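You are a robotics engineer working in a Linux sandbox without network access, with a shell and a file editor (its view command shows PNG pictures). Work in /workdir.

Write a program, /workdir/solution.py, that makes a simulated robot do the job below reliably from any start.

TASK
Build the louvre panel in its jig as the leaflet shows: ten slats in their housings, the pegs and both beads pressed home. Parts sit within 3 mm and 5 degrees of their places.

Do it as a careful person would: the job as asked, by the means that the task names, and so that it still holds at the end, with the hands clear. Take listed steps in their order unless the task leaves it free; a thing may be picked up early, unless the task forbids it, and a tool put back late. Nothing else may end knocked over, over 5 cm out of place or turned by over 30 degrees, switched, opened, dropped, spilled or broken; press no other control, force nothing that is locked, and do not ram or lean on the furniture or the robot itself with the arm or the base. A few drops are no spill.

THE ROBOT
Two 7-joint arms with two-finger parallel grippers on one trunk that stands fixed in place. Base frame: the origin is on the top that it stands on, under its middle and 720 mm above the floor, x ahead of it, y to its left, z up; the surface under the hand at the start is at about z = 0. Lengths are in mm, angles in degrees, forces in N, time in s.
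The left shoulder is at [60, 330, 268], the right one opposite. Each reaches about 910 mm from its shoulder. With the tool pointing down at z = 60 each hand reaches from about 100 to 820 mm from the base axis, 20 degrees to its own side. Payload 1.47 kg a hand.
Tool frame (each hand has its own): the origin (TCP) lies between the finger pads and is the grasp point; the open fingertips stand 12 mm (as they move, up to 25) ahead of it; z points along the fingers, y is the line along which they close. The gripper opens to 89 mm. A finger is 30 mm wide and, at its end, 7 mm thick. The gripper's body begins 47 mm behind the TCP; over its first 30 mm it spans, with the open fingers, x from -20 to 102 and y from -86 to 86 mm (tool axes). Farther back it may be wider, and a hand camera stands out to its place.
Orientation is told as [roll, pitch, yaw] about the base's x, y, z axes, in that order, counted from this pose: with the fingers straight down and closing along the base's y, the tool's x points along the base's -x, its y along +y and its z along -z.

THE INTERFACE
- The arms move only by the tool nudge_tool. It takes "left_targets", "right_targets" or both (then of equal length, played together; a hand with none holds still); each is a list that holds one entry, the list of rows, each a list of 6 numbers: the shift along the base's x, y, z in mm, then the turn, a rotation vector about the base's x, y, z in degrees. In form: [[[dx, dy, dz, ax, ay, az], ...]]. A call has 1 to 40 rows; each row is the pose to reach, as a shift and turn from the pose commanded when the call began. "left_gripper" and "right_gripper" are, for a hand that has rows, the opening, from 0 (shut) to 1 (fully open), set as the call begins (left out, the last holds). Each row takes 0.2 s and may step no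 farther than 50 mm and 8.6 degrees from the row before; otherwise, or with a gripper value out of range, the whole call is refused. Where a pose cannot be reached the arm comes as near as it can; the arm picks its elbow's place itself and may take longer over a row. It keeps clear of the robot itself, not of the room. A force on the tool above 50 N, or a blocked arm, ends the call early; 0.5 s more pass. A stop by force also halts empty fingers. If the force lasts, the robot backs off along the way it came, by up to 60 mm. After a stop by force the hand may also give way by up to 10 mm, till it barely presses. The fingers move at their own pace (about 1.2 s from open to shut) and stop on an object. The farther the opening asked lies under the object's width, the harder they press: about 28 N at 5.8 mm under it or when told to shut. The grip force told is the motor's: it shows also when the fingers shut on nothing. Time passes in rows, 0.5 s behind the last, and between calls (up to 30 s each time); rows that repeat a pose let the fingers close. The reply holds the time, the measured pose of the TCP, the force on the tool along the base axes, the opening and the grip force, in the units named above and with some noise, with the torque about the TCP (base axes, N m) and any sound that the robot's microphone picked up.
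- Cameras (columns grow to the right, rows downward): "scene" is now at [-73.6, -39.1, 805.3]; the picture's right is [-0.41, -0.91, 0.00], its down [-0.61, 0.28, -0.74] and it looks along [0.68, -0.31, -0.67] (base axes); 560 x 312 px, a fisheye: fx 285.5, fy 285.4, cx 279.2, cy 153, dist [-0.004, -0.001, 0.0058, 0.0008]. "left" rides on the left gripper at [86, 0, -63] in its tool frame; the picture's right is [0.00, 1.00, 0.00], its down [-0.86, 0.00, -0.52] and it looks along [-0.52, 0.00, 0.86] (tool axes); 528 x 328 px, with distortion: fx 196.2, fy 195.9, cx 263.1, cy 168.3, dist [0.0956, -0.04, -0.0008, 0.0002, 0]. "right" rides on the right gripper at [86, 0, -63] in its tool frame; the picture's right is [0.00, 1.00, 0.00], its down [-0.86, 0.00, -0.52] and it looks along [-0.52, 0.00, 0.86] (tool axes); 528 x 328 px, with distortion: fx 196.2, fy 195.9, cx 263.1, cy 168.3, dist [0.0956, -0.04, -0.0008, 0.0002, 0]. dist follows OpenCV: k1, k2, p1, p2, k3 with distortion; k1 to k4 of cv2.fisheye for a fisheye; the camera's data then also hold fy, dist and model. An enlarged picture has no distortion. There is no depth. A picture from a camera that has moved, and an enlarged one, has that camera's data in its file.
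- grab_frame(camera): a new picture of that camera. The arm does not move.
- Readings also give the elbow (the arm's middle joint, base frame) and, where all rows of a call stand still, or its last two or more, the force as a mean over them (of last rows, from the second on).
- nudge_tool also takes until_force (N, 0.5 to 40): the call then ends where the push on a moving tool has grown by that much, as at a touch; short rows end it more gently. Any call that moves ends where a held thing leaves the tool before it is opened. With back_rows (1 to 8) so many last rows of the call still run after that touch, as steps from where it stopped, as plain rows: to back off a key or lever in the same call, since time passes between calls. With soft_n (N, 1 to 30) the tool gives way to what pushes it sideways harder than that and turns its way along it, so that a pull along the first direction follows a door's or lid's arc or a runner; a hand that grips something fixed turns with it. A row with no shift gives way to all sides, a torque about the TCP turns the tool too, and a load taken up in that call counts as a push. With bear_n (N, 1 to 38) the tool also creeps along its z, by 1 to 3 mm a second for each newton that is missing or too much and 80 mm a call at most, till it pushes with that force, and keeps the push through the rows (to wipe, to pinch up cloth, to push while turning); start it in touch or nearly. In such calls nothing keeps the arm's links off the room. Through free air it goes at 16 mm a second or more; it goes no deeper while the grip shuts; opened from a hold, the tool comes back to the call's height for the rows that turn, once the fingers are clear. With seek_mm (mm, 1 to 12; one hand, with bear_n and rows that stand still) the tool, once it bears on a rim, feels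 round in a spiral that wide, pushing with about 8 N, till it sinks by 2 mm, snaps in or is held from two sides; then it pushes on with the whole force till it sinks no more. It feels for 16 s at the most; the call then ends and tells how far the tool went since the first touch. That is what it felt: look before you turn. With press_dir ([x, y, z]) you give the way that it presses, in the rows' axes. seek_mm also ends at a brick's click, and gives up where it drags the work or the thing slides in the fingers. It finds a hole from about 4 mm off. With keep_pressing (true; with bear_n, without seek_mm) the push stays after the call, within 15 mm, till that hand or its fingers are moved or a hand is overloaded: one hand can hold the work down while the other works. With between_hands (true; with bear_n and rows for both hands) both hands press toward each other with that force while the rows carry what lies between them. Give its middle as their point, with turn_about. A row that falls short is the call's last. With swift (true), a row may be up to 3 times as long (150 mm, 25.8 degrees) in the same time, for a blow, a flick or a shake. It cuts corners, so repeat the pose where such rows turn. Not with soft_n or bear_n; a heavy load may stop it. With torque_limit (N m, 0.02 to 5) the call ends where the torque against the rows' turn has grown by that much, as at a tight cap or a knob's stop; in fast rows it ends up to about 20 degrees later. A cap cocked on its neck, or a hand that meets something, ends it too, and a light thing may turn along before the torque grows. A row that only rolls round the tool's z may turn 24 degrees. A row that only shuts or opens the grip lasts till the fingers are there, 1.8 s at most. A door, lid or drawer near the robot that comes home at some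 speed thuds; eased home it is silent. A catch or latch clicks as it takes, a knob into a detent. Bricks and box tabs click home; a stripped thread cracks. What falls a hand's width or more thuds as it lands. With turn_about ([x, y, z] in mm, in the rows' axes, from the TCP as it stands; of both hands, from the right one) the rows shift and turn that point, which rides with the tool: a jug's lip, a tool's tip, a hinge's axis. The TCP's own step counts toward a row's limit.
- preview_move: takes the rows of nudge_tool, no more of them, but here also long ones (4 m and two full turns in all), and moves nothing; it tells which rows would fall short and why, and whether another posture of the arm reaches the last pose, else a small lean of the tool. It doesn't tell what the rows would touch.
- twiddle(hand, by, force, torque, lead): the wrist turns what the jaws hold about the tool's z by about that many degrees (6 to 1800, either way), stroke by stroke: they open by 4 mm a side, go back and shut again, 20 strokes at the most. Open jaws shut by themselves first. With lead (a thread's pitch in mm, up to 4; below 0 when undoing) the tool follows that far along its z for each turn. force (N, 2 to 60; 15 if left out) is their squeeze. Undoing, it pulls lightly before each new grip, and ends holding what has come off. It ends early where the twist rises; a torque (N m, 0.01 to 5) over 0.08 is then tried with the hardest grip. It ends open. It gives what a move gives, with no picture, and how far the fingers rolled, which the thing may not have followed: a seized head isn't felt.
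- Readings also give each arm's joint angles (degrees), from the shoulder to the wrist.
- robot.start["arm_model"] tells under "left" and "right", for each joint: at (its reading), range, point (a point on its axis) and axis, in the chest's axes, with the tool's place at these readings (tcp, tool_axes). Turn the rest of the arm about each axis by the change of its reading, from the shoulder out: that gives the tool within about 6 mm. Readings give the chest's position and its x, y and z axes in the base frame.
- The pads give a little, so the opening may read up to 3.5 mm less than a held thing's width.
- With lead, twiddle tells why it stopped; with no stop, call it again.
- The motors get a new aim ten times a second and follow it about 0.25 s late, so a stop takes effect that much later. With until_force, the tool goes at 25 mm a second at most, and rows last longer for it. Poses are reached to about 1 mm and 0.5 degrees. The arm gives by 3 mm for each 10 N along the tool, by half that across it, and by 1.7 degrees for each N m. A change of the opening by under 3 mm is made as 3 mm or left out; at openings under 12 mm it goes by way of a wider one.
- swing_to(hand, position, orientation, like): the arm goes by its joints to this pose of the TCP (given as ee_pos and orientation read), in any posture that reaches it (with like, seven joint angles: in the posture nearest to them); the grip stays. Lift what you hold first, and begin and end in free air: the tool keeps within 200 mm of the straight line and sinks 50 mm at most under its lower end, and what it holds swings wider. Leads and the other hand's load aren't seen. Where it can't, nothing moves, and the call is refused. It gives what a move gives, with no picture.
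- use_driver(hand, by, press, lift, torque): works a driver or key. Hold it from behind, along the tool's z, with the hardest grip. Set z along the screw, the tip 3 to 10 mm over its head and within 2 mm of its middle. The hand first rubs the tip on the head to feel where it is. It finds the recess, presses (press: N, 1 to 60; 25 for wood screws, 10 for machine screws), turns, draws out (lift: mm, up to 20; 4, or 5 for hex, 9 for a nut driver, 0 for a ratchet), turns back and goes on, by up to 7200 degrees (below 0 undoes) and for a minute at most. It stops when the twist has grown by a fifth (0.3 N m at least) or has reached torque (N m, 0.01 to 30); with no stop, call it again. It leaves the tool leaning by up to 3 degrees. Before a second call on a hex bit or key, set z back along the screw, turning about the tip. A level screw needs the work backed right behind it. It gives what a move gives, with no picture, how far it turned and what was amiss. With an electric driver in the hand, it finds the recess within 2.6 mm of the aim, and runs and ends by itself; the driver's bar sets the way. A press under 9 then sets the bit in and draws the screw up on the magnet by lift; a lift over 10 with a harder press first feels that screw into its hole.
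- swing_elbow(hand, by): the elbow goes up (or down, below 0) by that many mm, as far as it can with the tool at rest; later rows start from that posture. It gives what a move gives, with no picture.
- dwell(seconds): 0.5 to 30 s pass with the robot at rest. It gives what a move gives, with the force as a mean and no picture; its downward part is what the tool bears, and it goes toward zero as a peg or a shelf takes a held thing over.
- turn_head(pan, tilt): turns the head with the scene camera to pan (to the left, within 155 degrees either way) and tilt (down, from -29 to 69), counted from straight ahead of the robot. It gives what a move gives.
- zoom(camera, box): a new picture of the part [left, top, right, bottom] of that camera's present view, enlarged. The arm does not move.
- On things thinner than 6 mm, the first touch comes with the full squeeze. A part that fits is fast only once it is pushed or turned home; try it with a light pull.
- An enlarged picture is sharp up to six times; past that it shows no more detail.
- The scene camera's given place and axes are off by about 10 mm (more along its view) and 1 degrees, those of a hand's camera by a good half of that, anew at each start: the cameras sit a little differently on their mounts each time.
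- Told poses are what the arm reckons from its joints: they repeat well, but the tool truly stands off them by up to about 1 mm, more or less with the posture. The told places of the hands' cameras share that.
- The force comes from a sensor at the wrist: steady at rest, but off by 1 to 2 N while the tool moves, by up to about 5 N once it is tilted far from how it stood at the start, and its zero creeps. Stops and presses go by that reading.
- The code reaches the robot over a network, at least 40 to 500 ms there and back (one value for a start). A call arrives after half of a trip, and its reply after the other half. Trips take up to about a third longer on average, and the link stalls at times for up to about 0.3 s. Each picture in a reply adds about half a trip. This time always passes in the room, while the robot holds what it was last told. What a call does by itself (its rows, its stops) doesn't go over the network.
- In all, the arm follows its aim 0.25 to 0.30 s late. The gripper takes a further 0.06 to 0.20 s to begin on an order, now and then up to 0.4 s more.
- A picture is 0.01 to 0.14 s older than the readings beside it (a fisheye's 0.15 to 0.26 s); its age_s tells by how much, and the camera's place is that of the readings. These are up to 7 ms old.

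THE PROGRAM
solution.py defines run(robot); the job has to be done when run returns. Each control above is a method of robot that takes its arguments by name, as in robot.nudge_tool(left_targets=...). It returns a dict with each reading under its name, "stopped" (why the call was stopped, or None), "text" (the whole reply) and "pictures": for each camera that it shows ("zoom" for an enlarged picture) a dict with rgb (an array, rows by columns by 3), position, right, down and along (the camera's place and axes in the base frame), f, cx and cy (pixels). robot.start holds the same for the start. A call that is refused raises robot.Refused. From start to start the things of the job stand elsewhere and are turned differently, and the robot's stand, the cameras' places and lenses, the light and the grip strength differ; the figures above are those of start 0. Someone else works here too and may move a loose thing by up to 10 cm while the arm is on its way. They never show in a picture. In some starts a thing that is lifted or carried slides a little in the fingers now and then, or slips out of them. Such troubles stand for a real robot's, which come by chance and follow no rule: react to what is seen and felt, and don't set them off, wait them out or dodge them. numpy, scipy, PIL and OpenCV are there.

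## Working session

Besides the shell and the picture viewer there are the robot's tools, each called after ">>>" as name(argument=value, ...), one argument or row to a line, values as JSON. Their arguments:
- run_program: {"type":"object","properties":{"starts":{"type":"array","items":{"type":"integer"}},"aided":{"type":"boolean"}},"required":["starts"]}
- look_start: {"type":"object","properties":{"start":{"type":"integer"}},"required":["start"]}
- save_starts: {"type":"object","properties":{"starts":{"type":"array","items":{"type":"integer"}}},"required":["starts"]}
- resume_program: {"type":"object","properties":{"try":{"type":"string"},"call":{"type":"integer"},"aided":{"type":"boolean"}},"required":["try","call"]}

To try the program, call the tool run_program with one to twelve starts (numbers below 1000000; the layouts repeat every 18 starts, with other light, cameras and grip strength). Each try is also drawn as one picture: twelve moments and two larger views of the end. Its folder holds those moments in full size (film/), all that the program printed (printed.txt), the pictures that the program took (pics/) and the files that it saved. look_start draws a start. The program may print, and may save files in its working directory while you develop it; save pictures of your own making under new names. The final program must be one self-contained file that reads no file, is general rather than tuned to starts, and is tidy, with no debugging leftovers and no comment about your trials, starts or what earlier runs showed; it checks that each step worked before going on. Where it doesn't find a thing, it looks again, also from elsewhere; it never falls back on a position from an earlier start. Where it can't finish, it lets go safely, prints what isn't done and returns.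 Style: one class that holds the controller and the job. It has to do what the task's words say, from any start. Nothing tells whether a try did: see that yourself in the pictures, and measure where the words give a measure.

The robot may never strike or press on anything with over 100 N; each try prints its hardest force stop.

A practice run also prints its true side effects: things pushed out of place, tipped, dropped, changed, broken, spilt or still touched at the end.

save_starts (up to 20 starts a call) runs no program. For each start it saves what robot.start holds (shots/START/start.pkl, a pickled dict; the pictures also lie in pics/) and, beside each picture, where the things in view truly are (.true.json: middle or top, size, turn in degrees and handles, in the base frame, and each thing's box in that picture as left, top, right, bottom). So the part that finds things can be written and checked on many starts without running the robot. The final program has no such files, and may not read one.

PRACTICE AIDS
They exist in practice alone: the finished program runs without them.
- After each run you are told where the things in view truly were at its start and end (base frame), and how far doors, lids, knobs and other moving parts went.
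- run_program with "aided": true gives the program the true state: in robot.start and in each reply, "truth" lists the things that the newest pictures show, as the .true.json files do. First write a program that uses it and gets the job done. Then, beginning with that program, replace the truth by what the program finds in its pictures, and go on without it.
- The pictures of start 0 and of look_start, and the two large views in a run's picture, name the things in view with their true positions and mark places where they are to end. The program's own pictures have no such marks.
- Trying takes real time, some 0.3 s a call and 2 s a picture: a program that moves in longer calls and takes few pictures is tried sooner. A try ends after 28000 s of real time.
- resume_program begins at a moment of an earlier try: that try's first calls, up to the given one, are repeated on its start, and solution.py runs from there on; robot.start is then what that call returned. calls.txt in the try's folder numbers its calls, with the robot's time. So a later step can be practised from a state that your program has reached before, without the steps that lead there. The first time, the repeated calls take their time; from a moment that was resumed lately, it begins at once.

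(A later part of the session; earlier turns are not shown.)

View /workdir/pics/m4.png

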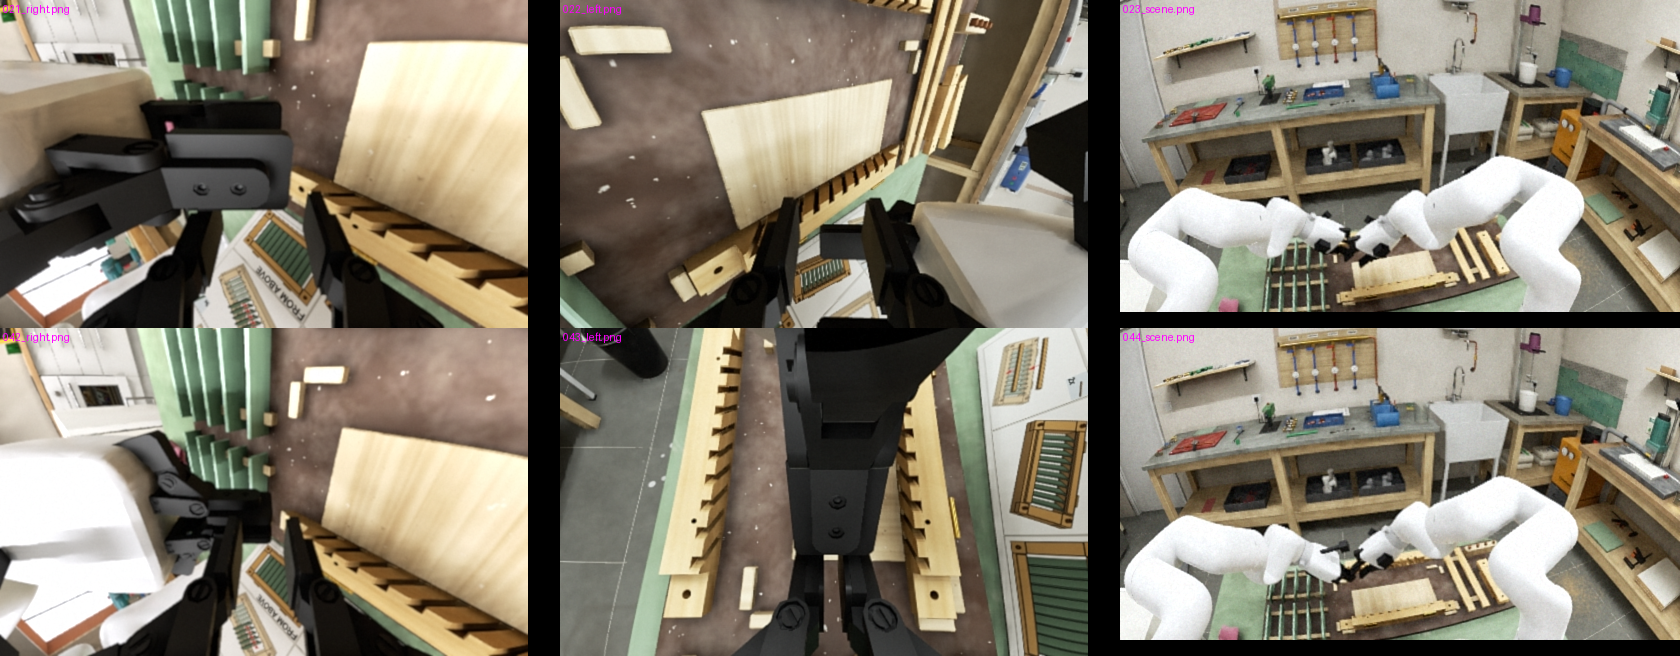

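```bash
cd /workdir && ls -la . src dev && cat src/a_geometry.py
```

```text
.:
total 40
drwxr-xr-x  8 agent agent 4096 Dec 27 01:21 .
drwxr-xr-x 22 root  root  4096 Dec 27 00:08 ..
drwxr-xr-x  2 agent agent 4096 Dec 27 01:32 dev
drwxr-xr-x  2 agent agent 4096 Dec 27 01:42 pics
drwxr-xr-x 36 agent agent 4096 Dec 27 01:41 runs
drwxr-xr-x 20 agent agent 4096 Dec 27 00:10 shots
-rw-r--r--  1 agent agent 5346 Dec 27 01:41 solution.py
drwxr-xr-x  2 agent agent 4096 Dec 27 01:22 src
drwxr-xr-x  3 agent agent 4096 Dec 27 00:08 start0

dev:
total 84
drwxr-xr-x 2 agent agent 4096 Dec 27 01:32 .
drwxr-xr-x 8 agent agent 4096 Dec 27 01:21 ..
-rw-r--r-- 1 agent agent 6469 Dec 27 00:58 aided1.py
-rw-r--r-- 1 agent agent 4048 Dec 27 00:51 base.py
-rw-r--r-- 1 agent agent  176 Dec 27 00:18 cal006.npy
-rw-r--r-- 1 agent agent 1537 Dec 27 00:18 cal1.py
-rw-r--r-- 1 agent agent  389 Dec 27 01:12 g1.py
-rw-r--r-- 1 agent agent 2398 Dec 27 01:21 h.py
-rw-r--r-- 1 agent agent  665 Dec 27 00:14 mont.py
-rw-r--r-- 1 agent agent  787 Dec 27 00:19 o1.py
-rw-r--r-- 1 agent agent  752 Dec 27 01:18 o2.py
-rw-r--r-- 1 agent agent 1041 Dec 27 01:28 t1.py
-rw-r--r-- 1 agent agent  611 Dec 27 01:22 t2.py
-rw-r--r-- 1 agent agent 2206 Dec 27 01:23 t3.py
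-rw-r--r-- 1 agent agent 1672 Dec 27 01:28 t4.py
-rw-r--r-- 1 agent agent 1128 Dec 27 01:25 t5.py
-rw-r--r-- 1 agent agent  787 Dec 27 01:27 t6.py
-rw-r--r-- 1 agent agent  685 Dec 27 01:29 t7.py
-rw-r--r-- 1 agent agent  623 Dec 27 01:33 t8.py
-rw-r--r-- 1 agent agent 3211 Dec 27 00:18 vis.py

src:
total 36
drwxr-xr-x 2 agent agent  4096 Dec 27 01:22 .
drwxr-xr-x 8 agent agent  4096 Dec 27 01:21 ..
-rw-r--r-- 1 agent agent 12148 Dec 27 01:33 a_geometry.py
-rw-r--r-- 1 agent agent 13743 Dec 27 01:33 b_vision.py
"""Builds a louvre panel in its jig with two arms and their hand cameras.

Poses are 4 x 4 matrices in the base frame, lengths are mm and angles degrees. A box is the
matrix that maps the cube from -1 to 1 onto it. An edge sample is four vectors: a point, the
stretch of edge around it and the normals of the two faces that meet there. A part's own x runs along
its length, a peg's towards its head; the z of the others points up when they are built in.
"""
from itertools import product
from types import SimpleNamespace as Record

import cv2
import numpy as np
from numpy.linalg import inv, norm
from scipy.spatial.transform import Rotation

X, Y, Z = np.eye(3)
SIDES = (-1, 1)
HOUSINGS = -127.7 + 28 * np.arange(10)


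def unit(v):
    return v / np.maximum(norm(v, axis=-1, keepdims=True), 1e-9)


def frame(place=(0, 0, 0), turn=(0, 0, 0)):
    """The pose with this origin, turned by this rotation vector."""
    pose = np.eye(4)
    pose[:3, :3] = cv2.Rodrigues(np.radians(np.array(turn, float)))[0]
    pose[:3, 3] = place
    return pose


def turn_of(pose):
    return Rotation.from_matrix(pose[:3, :3]).as_rotvec(degrees=True)


def apply(pose, points):
    return np.asarray(points, float) @ pose[:3, :3].T + pose[:3, 3]


def box(x, y, z):
    low, high = np.sort(np.array([x, y, z], float)).T
    return frame((low + high) / 2) @ np.diag([*(high - low) / 2, 1])


def grown(boxes, margin):
    boxes = np.array(boxes)
    boxes[:, :3, :3] *= 1 + margin / norm(boxes[:, :3, :3], axis=1, keepdims=True)
    return boxes


def gap(ours, theirs):
    """The least distance between two sets of boxes; below zero they overlap."""
    apart = ours[:, None, :3, 3] - theirs[None, :, :3, 3]
    sizes = [abs(b[:, :3, :3]).sum(2) for b in (ours, theirs)]
    i, j = np.nonzero((abs(apart) - sizes[0][:, None] - sizes[1][None]).max(2) < 20)
    if not len(i):
        return 20.0
    a, b = ours[i, :3, :3].transpose(0, 2, 1), theirs[j, :3, :3].transpose(0, 2, 1)
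    axes = unit(np.concatenate([a, b, np.cross(a[:, :, None], b[:, None]).reshape(-1, 9, 3) + 1e-6 * X], 1))
    spans = abs(axes @ np.concatenate([a, b], 1).transpose(0, 2, 1)).sum(2)
    return (abs(axes @ apart[i, j, :, None])[..., 0] - spans).max(1).min()


def first_hit(boxes, starts, ends):
    """The share of each line from a start to an end that lies before the first box."""
    back = inv(boxes)
    a, b = (np.atleast_2d(p) @ back[:, :3, :3].transpose(0, 2, 1) + back[:, None, :3, 3] for p in (starts, ends))
    rate = 1 / (b - a + 1e-12)
    middle, half = -a * rate, abs(rate)
    enter, leave = (middle - half).max(2), (middle + half).min(2)
    return np.where((enter < leave) & (leave > 0), enter, 1).min(0).clip(0, 1)


def line(start, end, face, other):
    start, end = np.array(start, float), np.array(end, float)
    count = int(np.ceil(norm(end - start) ** 0.75 / 2.5))
    step = (end - start) / count
    return [[start + step * (i + 0.5), step, face, other] for i in range(count)]


def ring(radius, count=16):
    angles = np.arange(count) * 2 * np.pi / count
    return radius * np.c_[np.cos(angles), np.sin(angles)]


def hole(middle, radius, face):
    return [[np.add(middle, (radius * x, radius * y, 0)), (-y * radius * 0.8, x * radius * 0.8, 0), face, face] for x, y in ring(1, 8)]


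def prism(outline, low, high, axes=(X, Y, Z)):
    """The edges of an anticlockwise outline in the first two axes, drawn out along the third."""
    corners = np.array(outline, float)
    following = np.roll(corners, -1, 0)
    faces = unit((following - corners) @ [-Y, X])
    edges = []
    for a, b, face, before in zip(corners, following, faces, np.roll(faces, 1, 0)):
        edges += line((*a, low), (*b, low), face, -Z) + line((*a, high), (*b, high), face, Z)
        edges += line((*a, low), (*a, high), face, before)
    return list(np.array(edges) @ np.array(axes))


def block(x, y, z):
    x, y, z = np.sort([x, y, z])
    return prism([(x[0], y[0]), (x[1], y[0]), (x[1], y[1]), (x[0], y[1])], *z)


def wooden(red, yellow, level):
    return (red > -0.035) & (yellow > np.maximum(red + 0.02, 0.11)) | (level > 240)


def green(red, yellow, level):
    return (red < -0.06) & (yellow > 0.02)


def brown(red, yellow, level):
    return (red > 0.24) & (yellow > 0.26) & (yellow < 1.6 * red)


def shape(name, blocks, edges=None, colour=wooden, alike=(0 * Z,), leads=None):
    """A thing's boxes, edges and colour, the turns that leave it looking the same, and its leads."""
    edges = [edge for ranges in blocks for edge in block(*ranges)] if edges is None else edges
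    return Record(name=name, boxes=np.array([box(*ranges) for ranges in blocks]), edges=np.array(edges, float),
                  half=np.abs(blocks).max((0, 2)), colour=colour, alike=[frame(turn=turn) for turn in alike], leads=leads)


def leads(starts, across, up, faces=(0, 90, 180, 270), yaws=(0, 180), rolls=(-32, -16, 0, 16, 32, 45)):
    """The poses in which an upper long edge of a bar runs along x from the origin."""
    poses = []
    for start, face, yaw, roll, side in product(starts, faces, yaws, rolls, SIDES):
        lying = frame(turn=yaw * Z) @ frame(turn=face * X)
        corners = apply(lying, [(0, -across, up[0]), (0, across, up[1])])
        corner = -start, np.sort(corners[:, 1])[max(side, 0)], corners[:, 2].max()
        poses.append(frame(turn=roll * X) @ frame(np.negative(corner)) @ lying)
    return np.array(poses)


def lapped(name, length, shoulder, width, lap, holes, marks=(), alike=(0 * Z,)):
    """A frame member whose ends are halved; lap is the side, up or down, that is cut away."""
    outline = [(-length, -17), (length, -17), (length, 0), (shoulder, 0), (shoulder, 17), (-shoulder, 17),
               (-shoulder, 0), (-length, 0)]
    edges = prism(outline, -width, width, (X, lap * Z, Y)) + list(marks)
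    for side in SIDES:
        edges += hole((side * holes, 0, 0), 4.1, lap * Z) + hole((side * holes, 0, -17 * lap), 4.1, -lap * Z)
    blocks = [((-length, length), (-width, width), (0, -17 * lap)), ((-shoulder, shoulder), (-width, width), (0, 17 * lap))]
    return shape(name, blocks, edges, wooden, alike, leads((length, shoulder), width, (-17, 17), yaws=(0, 180)[len(alike) - 1:]))


def stile(name, side):
    """A stile with its housings on this side."""
    marks = [edge for end in SIDES for edge in hole((100 * end, 5.2 * side, 17), 2.6, Z)]
    for middle in HOUSINGS:
        near, far = middle + 9.9, middle + 23.2
        marks += line((near, 9 * side, 17), (far, 9 * side, 17), Z, Z)
        for x, wall in ((near, middle - 4.7), (far, middle + 4.7)):
            marks += line((x, 9 * side, 17), (x, 18 * side, 17), Z, Z)
            marks += line((wall - 7, 18 * side, -7), (wall + 11, 18 * side, 11), side * Y, side * Y)
    form = lapped(name, 190, 149.4, 18, 1, 170, marks)
    x, y, z = form.edges[:, 0].T
    mouth = (y == 18 * side) & (z == 17) & (form.edges[:, 1, 0] != 0) & (x > -120) & ((x + 120) % 28 < 17)
    form.edges = form.edges[~mouth]
    return form


def jig(hinge_stile, seat):
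    """The packer and the fences, and the same with the hinge stile in them."""
    blocks = [((-63, 63), (-140, 140), (15, 18))]
    for i, j in product(SIDES, SIDES):
        blocks += [((100.6 * i, 112.6 * i), (150 * j, 190 * j), (15, 26.3)), ((66 * i, 100 * i), (190.6 * j, 202.6 * j), (15, 26.3))]
    bare = shape('jig', blocks)
    loaded = shape('jig', blocks, leads=np.concatenate([leads([140], 63, (15, 18), [0], rolls=[0]) @ frame(turn=90 * Z),
                                                        leads([63], 140, (15, 18), [0], rolls=[0])]))
    edges = hinge_stile.edges @ seat[:3, :3].T
    edges[:, 0] += seat[:3, 3]
    loaded.edges = np.concatenate([bare.edges, edges])
    loaded.boxes = np.concatenate([bare.boxes, seat @ hinge_stile.boxes])
    return bare, loaded


HINGE_STILE, STILE = stile('hinge stile', -1), stile('closing stile', 1)
RAIL = lapped('rail', 100, 63.3, 20, -1, 82, alike=(0 * Z, 180 * Z))
SLAT = shape('slat', [((-72, 72), (-3, 3), (-18, 18))],
             prism([(3, -16.1), (3, 16.1), (0.8, 18), (-0.8, 18), (-3, 16.1), (-3, -16.1), (-0.8, -18), (0.8, -18)],
                   -72, 72, (Y, Z, X)),
             green, (0 * Z, 180 * X, 180 * Y, 180 * Z), leads([72], 3, (-17, 17), (0, 90), [0]))
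BEAD = shape('bead', [((-148, 148), (-13, 13), (-1, 9))] + [((x - 2, x + 2), (-2, 2), (-9, -1)) for x in (-100, 100)],
             prism([(13, -1), (13, 6.8), (10.4, 9), (-10.4, 9), (-13, 6.8), (-13, -1)], -148, 148, (Y, Z, X)),
             wooden, (0 * Z, 180 * Z), leads([148], 13, (-1, 8), yaws=[0]))
PEG = shape('peg', [((-21, 9), (-3.5, 3.5), (-3.5, 3.5)), ((9, 21), (-6, 6), (-6, 6))],
            prism(ring(6.3, 12), 9, 20, (Y, Z, X)) + prism(ring(4, 12), -20.5, 9, (Y, Z, X)),
            brown, [turn * X for turn in range(0, 360, 15)], leads((21, 15, 9), 4, (0, 0), [0], rolls=(-30, 0, 30)))
HINGE_SEAT = frame((-82, 0, 32), 90 * Z)
JIG, LOADED_JIG = jig(HINGE_STILE, HINGE_SEAT)
HOLDERS = shape('holders', [((127, 153), (-456, -316), (15, 47.5))] +
                [((x - 10, x + 10), (-306, -220), (15, 25)) for x in (-75, 125)] +
                [((x - 7, x + 7), (228, 450), (15, 26.5)) for x in (-110, -10, 60, 160)])
BOARD = shape('board', [((-141, 192), (-460, 458), (0, 15))])


def gripper(opening):
    """The hand's boxes in its tool frame; the first two are the fingertips."""
    tip, inner = tip_reach(opening), opening / 2
    fingers = [((-half, half), (side * inner, side * (inner + thick)), (tip - back, tip - front))
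               for half, thick, front, back in ((15, 7.5, 0, 18), (15, 14, 18, 36), (15, 22, 36, 56), (12, 42, 56, 105))
               for side in SIDES]
    body = [((-24, 24), (-52, 52), (-100, -47)), ((-38, 38), (-50, 50), (-250, -85)), ((-57, -30), (-18, 18), (-125, -72)),
            ((72, 104), (-22, 22), (-95, -66))]
    return np.array([box(*ranges) for ranges in fingers + body])


def tip_reach(opening):
    """How far the fingertips stand ahead of the tool's origin."""
    return np.interp(opening, (0, 6, 26, 40, 60, 88.8), (24.3, 25.1, 25.1, 24.2, 21.2, 12.1))


def solid(things):
    return np.concatenate([np.zeros((0, 4, 4))] + [t.pose @ t.shape.boxes for t in things if t.pose is not None])


def inward(edges):
    return edges[:, 0] - 3.3 * unit(edges[:, 2] + edges[:, 3])


def facing(edges, eye):
    """Which edges can be seen from the eye; a round surface shows only its outline."""
    front = ((eye[..., None, None, :] - edges[:, :1]) * edges[:, 2:]).sum(-1) > 0
    bend = (edges[:, 2] * edges[:, 3]).sum(1)
    return np.where((bend > 0.72) & (bend < 0.999), front[..., 0] ^ front[..., 1], front.any(-1))


def levers(axes, points, ways):
    """How far each point goes along its way for a shift along, or a turn about, each of the axes."""
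    ways = ways @ axes[:3, :3]
    return np.c_[ways, np.radians(np.cross(apply(inv(axes), points), ways))]


def sample(image, spots):
    return cv2.remap(image, spots.astype(np.float32), None, cv2.INTER_LINEAR, borderMode=cv2.BORDER_REPLICATE)


def heading(ways, slack=0):
    """Which of eight directions in a picture the ways have, give or take the slack."""
    eighths = np.arctan2(ways[..., 1], ways[..., 0]) * 8 / np.pi
    return np.array([(eighths + more).round().astype(int) % 8 for more in {0, -slack, slack}])


def offsets(form, pose, other):
    """The distance and the angle between two poses of a shape."""
    change = inv(other) @ pose
    cosine = change[0, 0] if form is PEG else max((np.trace(change @ turn) - 2) / 2 for turn in form.alike)
    return norm(change[:3, 3]), np.degrees(np.arccos(np.clip(cosine, -1, 1)))


def same(form, pose, other, distance, angle):
    return bool(np.all(np.less(offsets(form, pose, other), (distance, angle))))


def along(lines):
    """Poses at either end of each line, with x along it and y level."""
    lines = np.concatenate([lines, lines[:, ::-1]])
    ways = unit(lines[:, 1] - lines[:, 0])
    level = unit(np.cross(Z, ways))
    poses = np.tile(np.eye(4), (len(lines), 1, 1))
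    poses[:, :3] = np.stack([ways, level, np.cross(ways, level), lines[:, 0]], -1)
    return poses
```

```bash
cd /workdir && cat src/b_vision.py
```

```text
class Louvre:
    """The controller of the two arms and the job that they do."""

    # Seeing

    def make_view(self, hand, picture, tool, opening):
        """A picture without distortion, with what is needed to project into it."""
        lens = np.array([[picture['f'], 0, picture['cx'] - 0.5],
                         [0, picture.get('fy', picture['f']), picture['cy'] - 0.5], [0, 0, 1]])
        image = np.asarray(picture['rgb'], np.float32)
        if np.any(picture.get('dist', 0)):
            finer = np.diag([1.4, 1.4, 1]) @ lens - [[0, 0, 0.09 * lens[0, 2]], [0, 0, 0.06 * lens[1, 2]], [0, 0, 0]]
            size = (int(image.shape[1] * 1.31), int(image.shape[0] * 1.34))
            maps = cv2.initUndistortRectifyMap(lens, np.array(picture['dist'], float), None, finer, size, cv2.CV_32FC1)
            image, lens = cv2.remap(image, *maps, cv2.INTER_CUBIC, borderMode=cv2.BORDER_REPLICATE), finer
        told = frame(picture['position'])
        told[:3, :3] = Rotation.from_matrix(np.c_[picture['right'], picture['down'], picture['along']]).as_matrix()
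        return Record(hand=hand, image=cv2.GaussianBlur(image, (0, 0), 0.7), lens=lens, told=told,
                      gripper=tool @ grown(gripper(opening)[:-1], 2), segments=None)

    def camera(self, view):
        return view.told @ self.mount[view.hand]

    def project(self, view, points):
        """Pixels of the points, and whether each lies in the picture."""
        local = apply(inv(self.camera(view)), points) @ view.lens.T
        spots = local[..., :2] / np.maximum(local[..., 2:], 1)
        limits = np.array(view.image.shape[1::-1]) - 5
        return spots, (local[..., 2] > 20) & (spots > 4).all(-1) & (spots < limits).all(-1)

    def rays(self, view, spots):
        return np.insert(spots, 2, 1, axis=-1) @ (self.camera(view)[:3, :3] @ inv(view.lens)).T

    def tints(self, view, spots):
        """How much redder than green, how much greener than blue and how bright the picture is at these spots."""
        colours = sample(view.image, spots).clip(0)
        red, yellow = np.moveaxis(-np.diff(np.log(colours + 3)) - self.cast[view.hand], -1, 0)
        return np.array([red, yellow, colours[..., 1]])

    def visible(self, things, view):
        """For each thing, the edge samples that the view should show."""
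        eye = self.camera(view)[:3, 3]
        others = [thing for thing in self.things if thing.pose is not None and not any(thing is t for t in things)]
        boxes = np.concatenate([view.gripper, grown(solid(others + list(things)), -0.4)])
        shown = []
        for thing in things:
            edges = thing.shape.edges
            points = apply(thing.pose, edges[:, 0])
            keep = facing(edges, apply(inv(thing.pose), eye)) & self.project(view, points)[1]
            keep[keep] = first_hit(boxes, points[keep], eye) == 1
            shown.append(edges[keep])
        return shown

    def match(self, view, points, ways, reach):
        """For each edge sample: the way across it, how far off the picture's edge is, its quality, a pixel's size."""
        across = unit(np.cross(points - self.camera(view)[:3, 3], ways))
        spots = self.project(view, points)[0]
        slope = self.project(view, points + across)[0] - spots
        pixel = 1 / np.maximum(norm(slope, axis=1, keepdims=True), 1e-3)
        spread = np.maximum(reach, pixel)
        steps = np.linspace(-2.5, 2.5, 21)
        half = np.maximum(spread / 4, pixel)
        rise = 0
        for side in SIDES:
            rise += side * sample(view.image, spots[:, None] + slope[:, None] * (steps * spread + side * half)[..., None])
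        contrast = norm(rise, axis=2)
        left, mid, right = contrast[:, :-2], contrast[:, 1:-1], contrast[:, 2:]
        offset = steps[1:-1] + 0.125 * (right - left) / np.maximum(2 * mid - left - right, 1e-3)
        quality = np.where((mid >= left) & (mid > right), mid ** 2 / (mid ** 2 + (12 + 16 * reach) ** 2) * np.exp(-offset ** 2 / 2), 0)
        best = np.arange(len(points)), quality.argmax(1)
        return across, offset[best].clip(-3, 3) * spread[:, 0], quality[best], pixel[:, 0]

    def align(self, things, views, spread, reaches=(3, 2, 1, 0.5), axes=None, mount=None):
        """Moves the things as one till their edges lie on those in the views; returns how well they agree.

        spread is how far they may be off along and about the axes; with mount, that hand's camera is fitted too.
        """
        axes = frame(things[0].pose[:3, 3]) if axes is None else axes
        stiffness = np.maximum([*spread, *([6] * 3 + [0.7] * 3 if mount else [0] * 6)], 1e-4) ** -2.0
        total = np.zeros(12)
        for reach in reaches:
            shown = [self.visible(things, view) for view in views]
            for _ in range(3):
                rows, misses, weights = [np.zeros((0, 12))], [[]], [[]]
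                for view, edges in zip(views, shown):
                    points = np.concatenate([apply(t.pose, e[:, 0]) for t, e in zip(things, edges)])
                    ways = np.concatenate([e[:, 1] @ t.pose[:3, :3].T for t, e in zip(things, edges)])
                    if len(points):
                        across, miss, quality, pixel = self.match(view, points, ways, reach)
                        rows.append(np.c_[levers(axes, points, across), -levers(self.camera(view), points, across)])
                        misses.append(miss)
                        weights.append(quality / (pixel ** 2 + 0.5 + reach ** 2 / 4))
                rows, misses, weights = map(np.concatenate, (rows, misses, weights))
                step = np.linalg.solve((rows.T * weights) @ rows + np.diag(stiffness),
                                       (rows.T * weights) @ misses - stiffness * total)
                total += step
                change = axes @ frame(step[:3], step[3:6]) @ inv(axes)
                for thing in things:
                    thing.pose = change @ thing.pose
                if mount:
                    self.mount[mount] = self.mount[mount] @ frame(step[6:9], step[9:])
        return self.agreement(things, views)

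    def agreement(self, things, views):
        """From 0 to 1: how well the views show the things' edges and colours where they are thought to be."""
        found, expected = 0, 40
        for view in views:
            for thing, edges in zip(things, self.visible(things, view)):
                if len(edges):
                    spots = self.project(view, apply(thing.pose, inward(edges)))[0]
                    right = thing.shape.colour(*self.tints(view, spots[None]))[0]
                    quality = self.match(view, apply(thing.pose, edges[:, 0]), edges[:, 1] @ thing.pose[:3, :3].T, 0.7)[2]
                    lengths = norm(edges[:, 1], axis=1) + 2
                    found += (quality * (0.2 + 0.8 * right)) @ lengths
                    expected += lengths.sum()
        return found / expected

    def clues(self, view, known, colour):
        """What a view shows of things that aren't known yet.

        That is its straight edges as pairs of rays, the nearness to them for eight directions, where it has the
        colour and where the fingers aren't in the way.
        """
        if view.segments is None:
            planes = view.image.mean(2), 128 + 2.5 * (view.image[..., 0] - view.image[..., 1])
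            found = [cv2.createLineSegmentDetector().detect(plane.clip(0, 255).astype(np.uint8))[0] for plane in planes]
            view.segments = np.concatenate([np.zeros((0, 1, 4))] + [f for f in found if f is not None]).reshape(-1, 2, 2)
        camera, size = self.camera(view), view.image.shape[:2]
        grid = np.moveaxis(np.indices(size)[::-1], 0, -1)
        coarse = self.rays(view, grid[3::6, 3::6])
        clear = first_hit(view.gripper, camera[:3, 3] + 400 * coarse.reshape(-1, 3), camera[:3, 3]) == 1
        clear = cv2.resize(clear.reshape(coarse.shape[:2]).astype(np.float32), size[::-1]) > 0.9
        tinted = (colour(*self.tints(view, grid)) & clear).astype(np.float32)
        starts, ways = view.segments[:, :1], np.diff(view.segments, axis=1)
        beside = [starts + ways * [[0.2], [0.5], [0.8]] + 2.5 * side * unit(ways)[..., ::-1] * [1, -1] for side in SIDES]
        segments = view.segments[np.any([sample(tinted, spots).sum(1) > 1.5 for spots in beside], 0)]
        blank = np.ones((8, *size), np.uint8)

        def draw(strokes, slack, value, width):
            for (a, b), layers in zip(strokes.round().astype(int), heading(strokes[:, 1] - strokes[:, 0], slack).T):
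                for layer in set(layers):
                    cv2.line(blank[layer], a, b, value, width)

        draw(segments, 0.4, 0, 1)
        for thing, edges in zip(known, self.visible(known, view)):
            draw(self.project(view, apply(thing.pose, edges[:, :1] + edges[:, 1:2] * [[-0.6], [0.6]]))[0], 0.9, 1, 4)
        near = np.exp(-np.array([cv2.distanceTransform(layer, cv2.DIST_L2, 3).clip(0, 20) for layer in blank]) ** 2 / 12)
        return Record(view=view, rays=self.rays(view, segments), near=near, clear=clear,
                      tinted=cv2.dilate(tinted, np.ones((3, 3))))

    def support(self, clue, points, ways):
        """For edge samples: how near they lie to a clue's edge of their direction, and whether they are in view."""
        spots, inside = self.project(clue.view, points)
        layer = heading(self.project(clue.view, points + unit(ways))[0] - spots)[0]
        column, row = np.moveaxis((spots * inside[..., None] + 0.5).astype(int), -1, 0)
        return clue.near[layer, row, column], inside & clue.clear[row, column]

    def lines(self, form, clue, clues, region):
        """Lines in space that could be long edges of the shape: one view's edges, lifted to where the others see them."""
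        eye, rays = self.camera(clue.view)[:3, 3], clue.rays[(clue.rays[..., 2] < -0.2).all(1)]
        levels = np.array(list(product(np.arange(3, 90, 6), repeat=2)))
        ends = eye + rays[:, None] * ((levels - eye[2]) / rays[:, None, :, 2])[..., None]
        ways = ends[:, :, 1] - ends[:, :, 0]
        lengths, rise = norm(ways, axis=2) / form.half.max() / 2, abs(unit(ways)[..., 2])
        able = (lengths > 0.25) & (lengths < 1.15) & (rise < 0.7) & (abs(apply(inv(region), ends)) < 1).all((2, 3))
        points = ends[able][:, :1] + ways[able][:, None] * np.linspace(0.1, 0.9, 5)[:, None]
        scores = np.where(able, 0.5 - 0.3 * rise, -9)
        for other in clues:
            value, inside = self.support(other, points, ways[able][:, None])
            scores[able] += 9 * (value.mean(1).clip(0, 0.6) - 0.6) if other is clue else ((value - 0.4) * inside).mean(1)
        best = np.arange(len(rays))[:, None], np.argsort(-scores, 1)[:, :3]
        worth = (scores[best].clip(-1, 1) * lengths[best]).ravel()
        return ends[best].reshape(-1, 2, 3)[np.argsort(-worth)[:min(60, (worth > 0).sum())]]

    def rank(self, form, poses, clues, count):
        """The poses in the order of their support, judged by about that many edge samples."""
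        run = np.cumsum(norm(form.edges[:, 1], axis=1))
        edges = form.edges[np.unique(np.searchsorted(run, np.linspace(0, run[-1], count)))]
        scores = np.zeros(len(poses))
        for clue, first in product(clues, range(0, len(poses), 4000)):
            turns, places = poses[first:first + 4000, :3, :3], poses[first:first + 4000, None, :3, 3]
            points, ways, inner = (v @ turns.transpose(0, 2, 1) for v in (edges[:, 0], edges[:, 1], inward(edges)))
            value, inside = self.support(clue, points + places, ways)
            value = value + sample(clue.tinted, self.project(clue.view, inner + places)[0]) - 1.1
            eyes = ((self.camera(clue.view)[:3, 3] - places) @ turns)[:, 0]
            scores[first:first + 4000] += (value * inside * facing(edges, eyes)).sum(1)
        return poses[np.argsort(-scores)]

    def search(self, thing, views, region):
        """Looks for the thing anywhere in the region and in any pose; returns the agreement of the best pose."""
        form, thing.pose = thing.shape, None
        known = [other for other in self.things if other.pose is not None]
        clues = [self.clues(view, known, form.colour) for view in views]
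        poses = along(np.concatenate([self.lines(form, clue, clues, region) for clue in clues]))
        poses = (poses[:, None] @ form.leads).reshape(-1, 4, 4)
        poses = self.rank(form, self.rank(form, poses, clues, 24)[:2000], clues, 150)
        world, tried, results = solid(known), [], [(0, None)]
        for pose in poses[:600]:
            crowd = [other for other in tried if norm(other[:3, 3] - pose[:3, 3]) < form.half.max() / 2]
            if len(tried) == 16 or len(crowd) == 6 or any(same(form, pose, other, 6, 12) for other in crowd):
                continue
            if gap(pose @ form.boxes, world) > -8:
                tried.append(pose)
                thing.pose = pose
                score = self.align([thing], views, [8] * 6, (3, 1.5, 0.7))
                if not known or -3 < gap(solid([thing]), world) < 4:
                    results.append((score, thing.pose))
        score, thing.pose = max(results, key=lambda result: result[0])
        return score

    def balance(self, views):
        """Takes the cameras' colour cast from the bare board beside the packer."""
        points = apply(self.jig.pose, [(x, y, 15) for x in (72, 90) for y in range(-130, 131, 20)])
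        tints = []
        for view in views:
            spots, inside = self.project(view, points)
            tints.append(self.tints(view, spots[None])[:2, 0, inside])
        self.cast[views[0].hand] += np.clip(np.median(np.hstack(tints), axis=1) - (0.19, 0.15), -0.1, 0.1)
```

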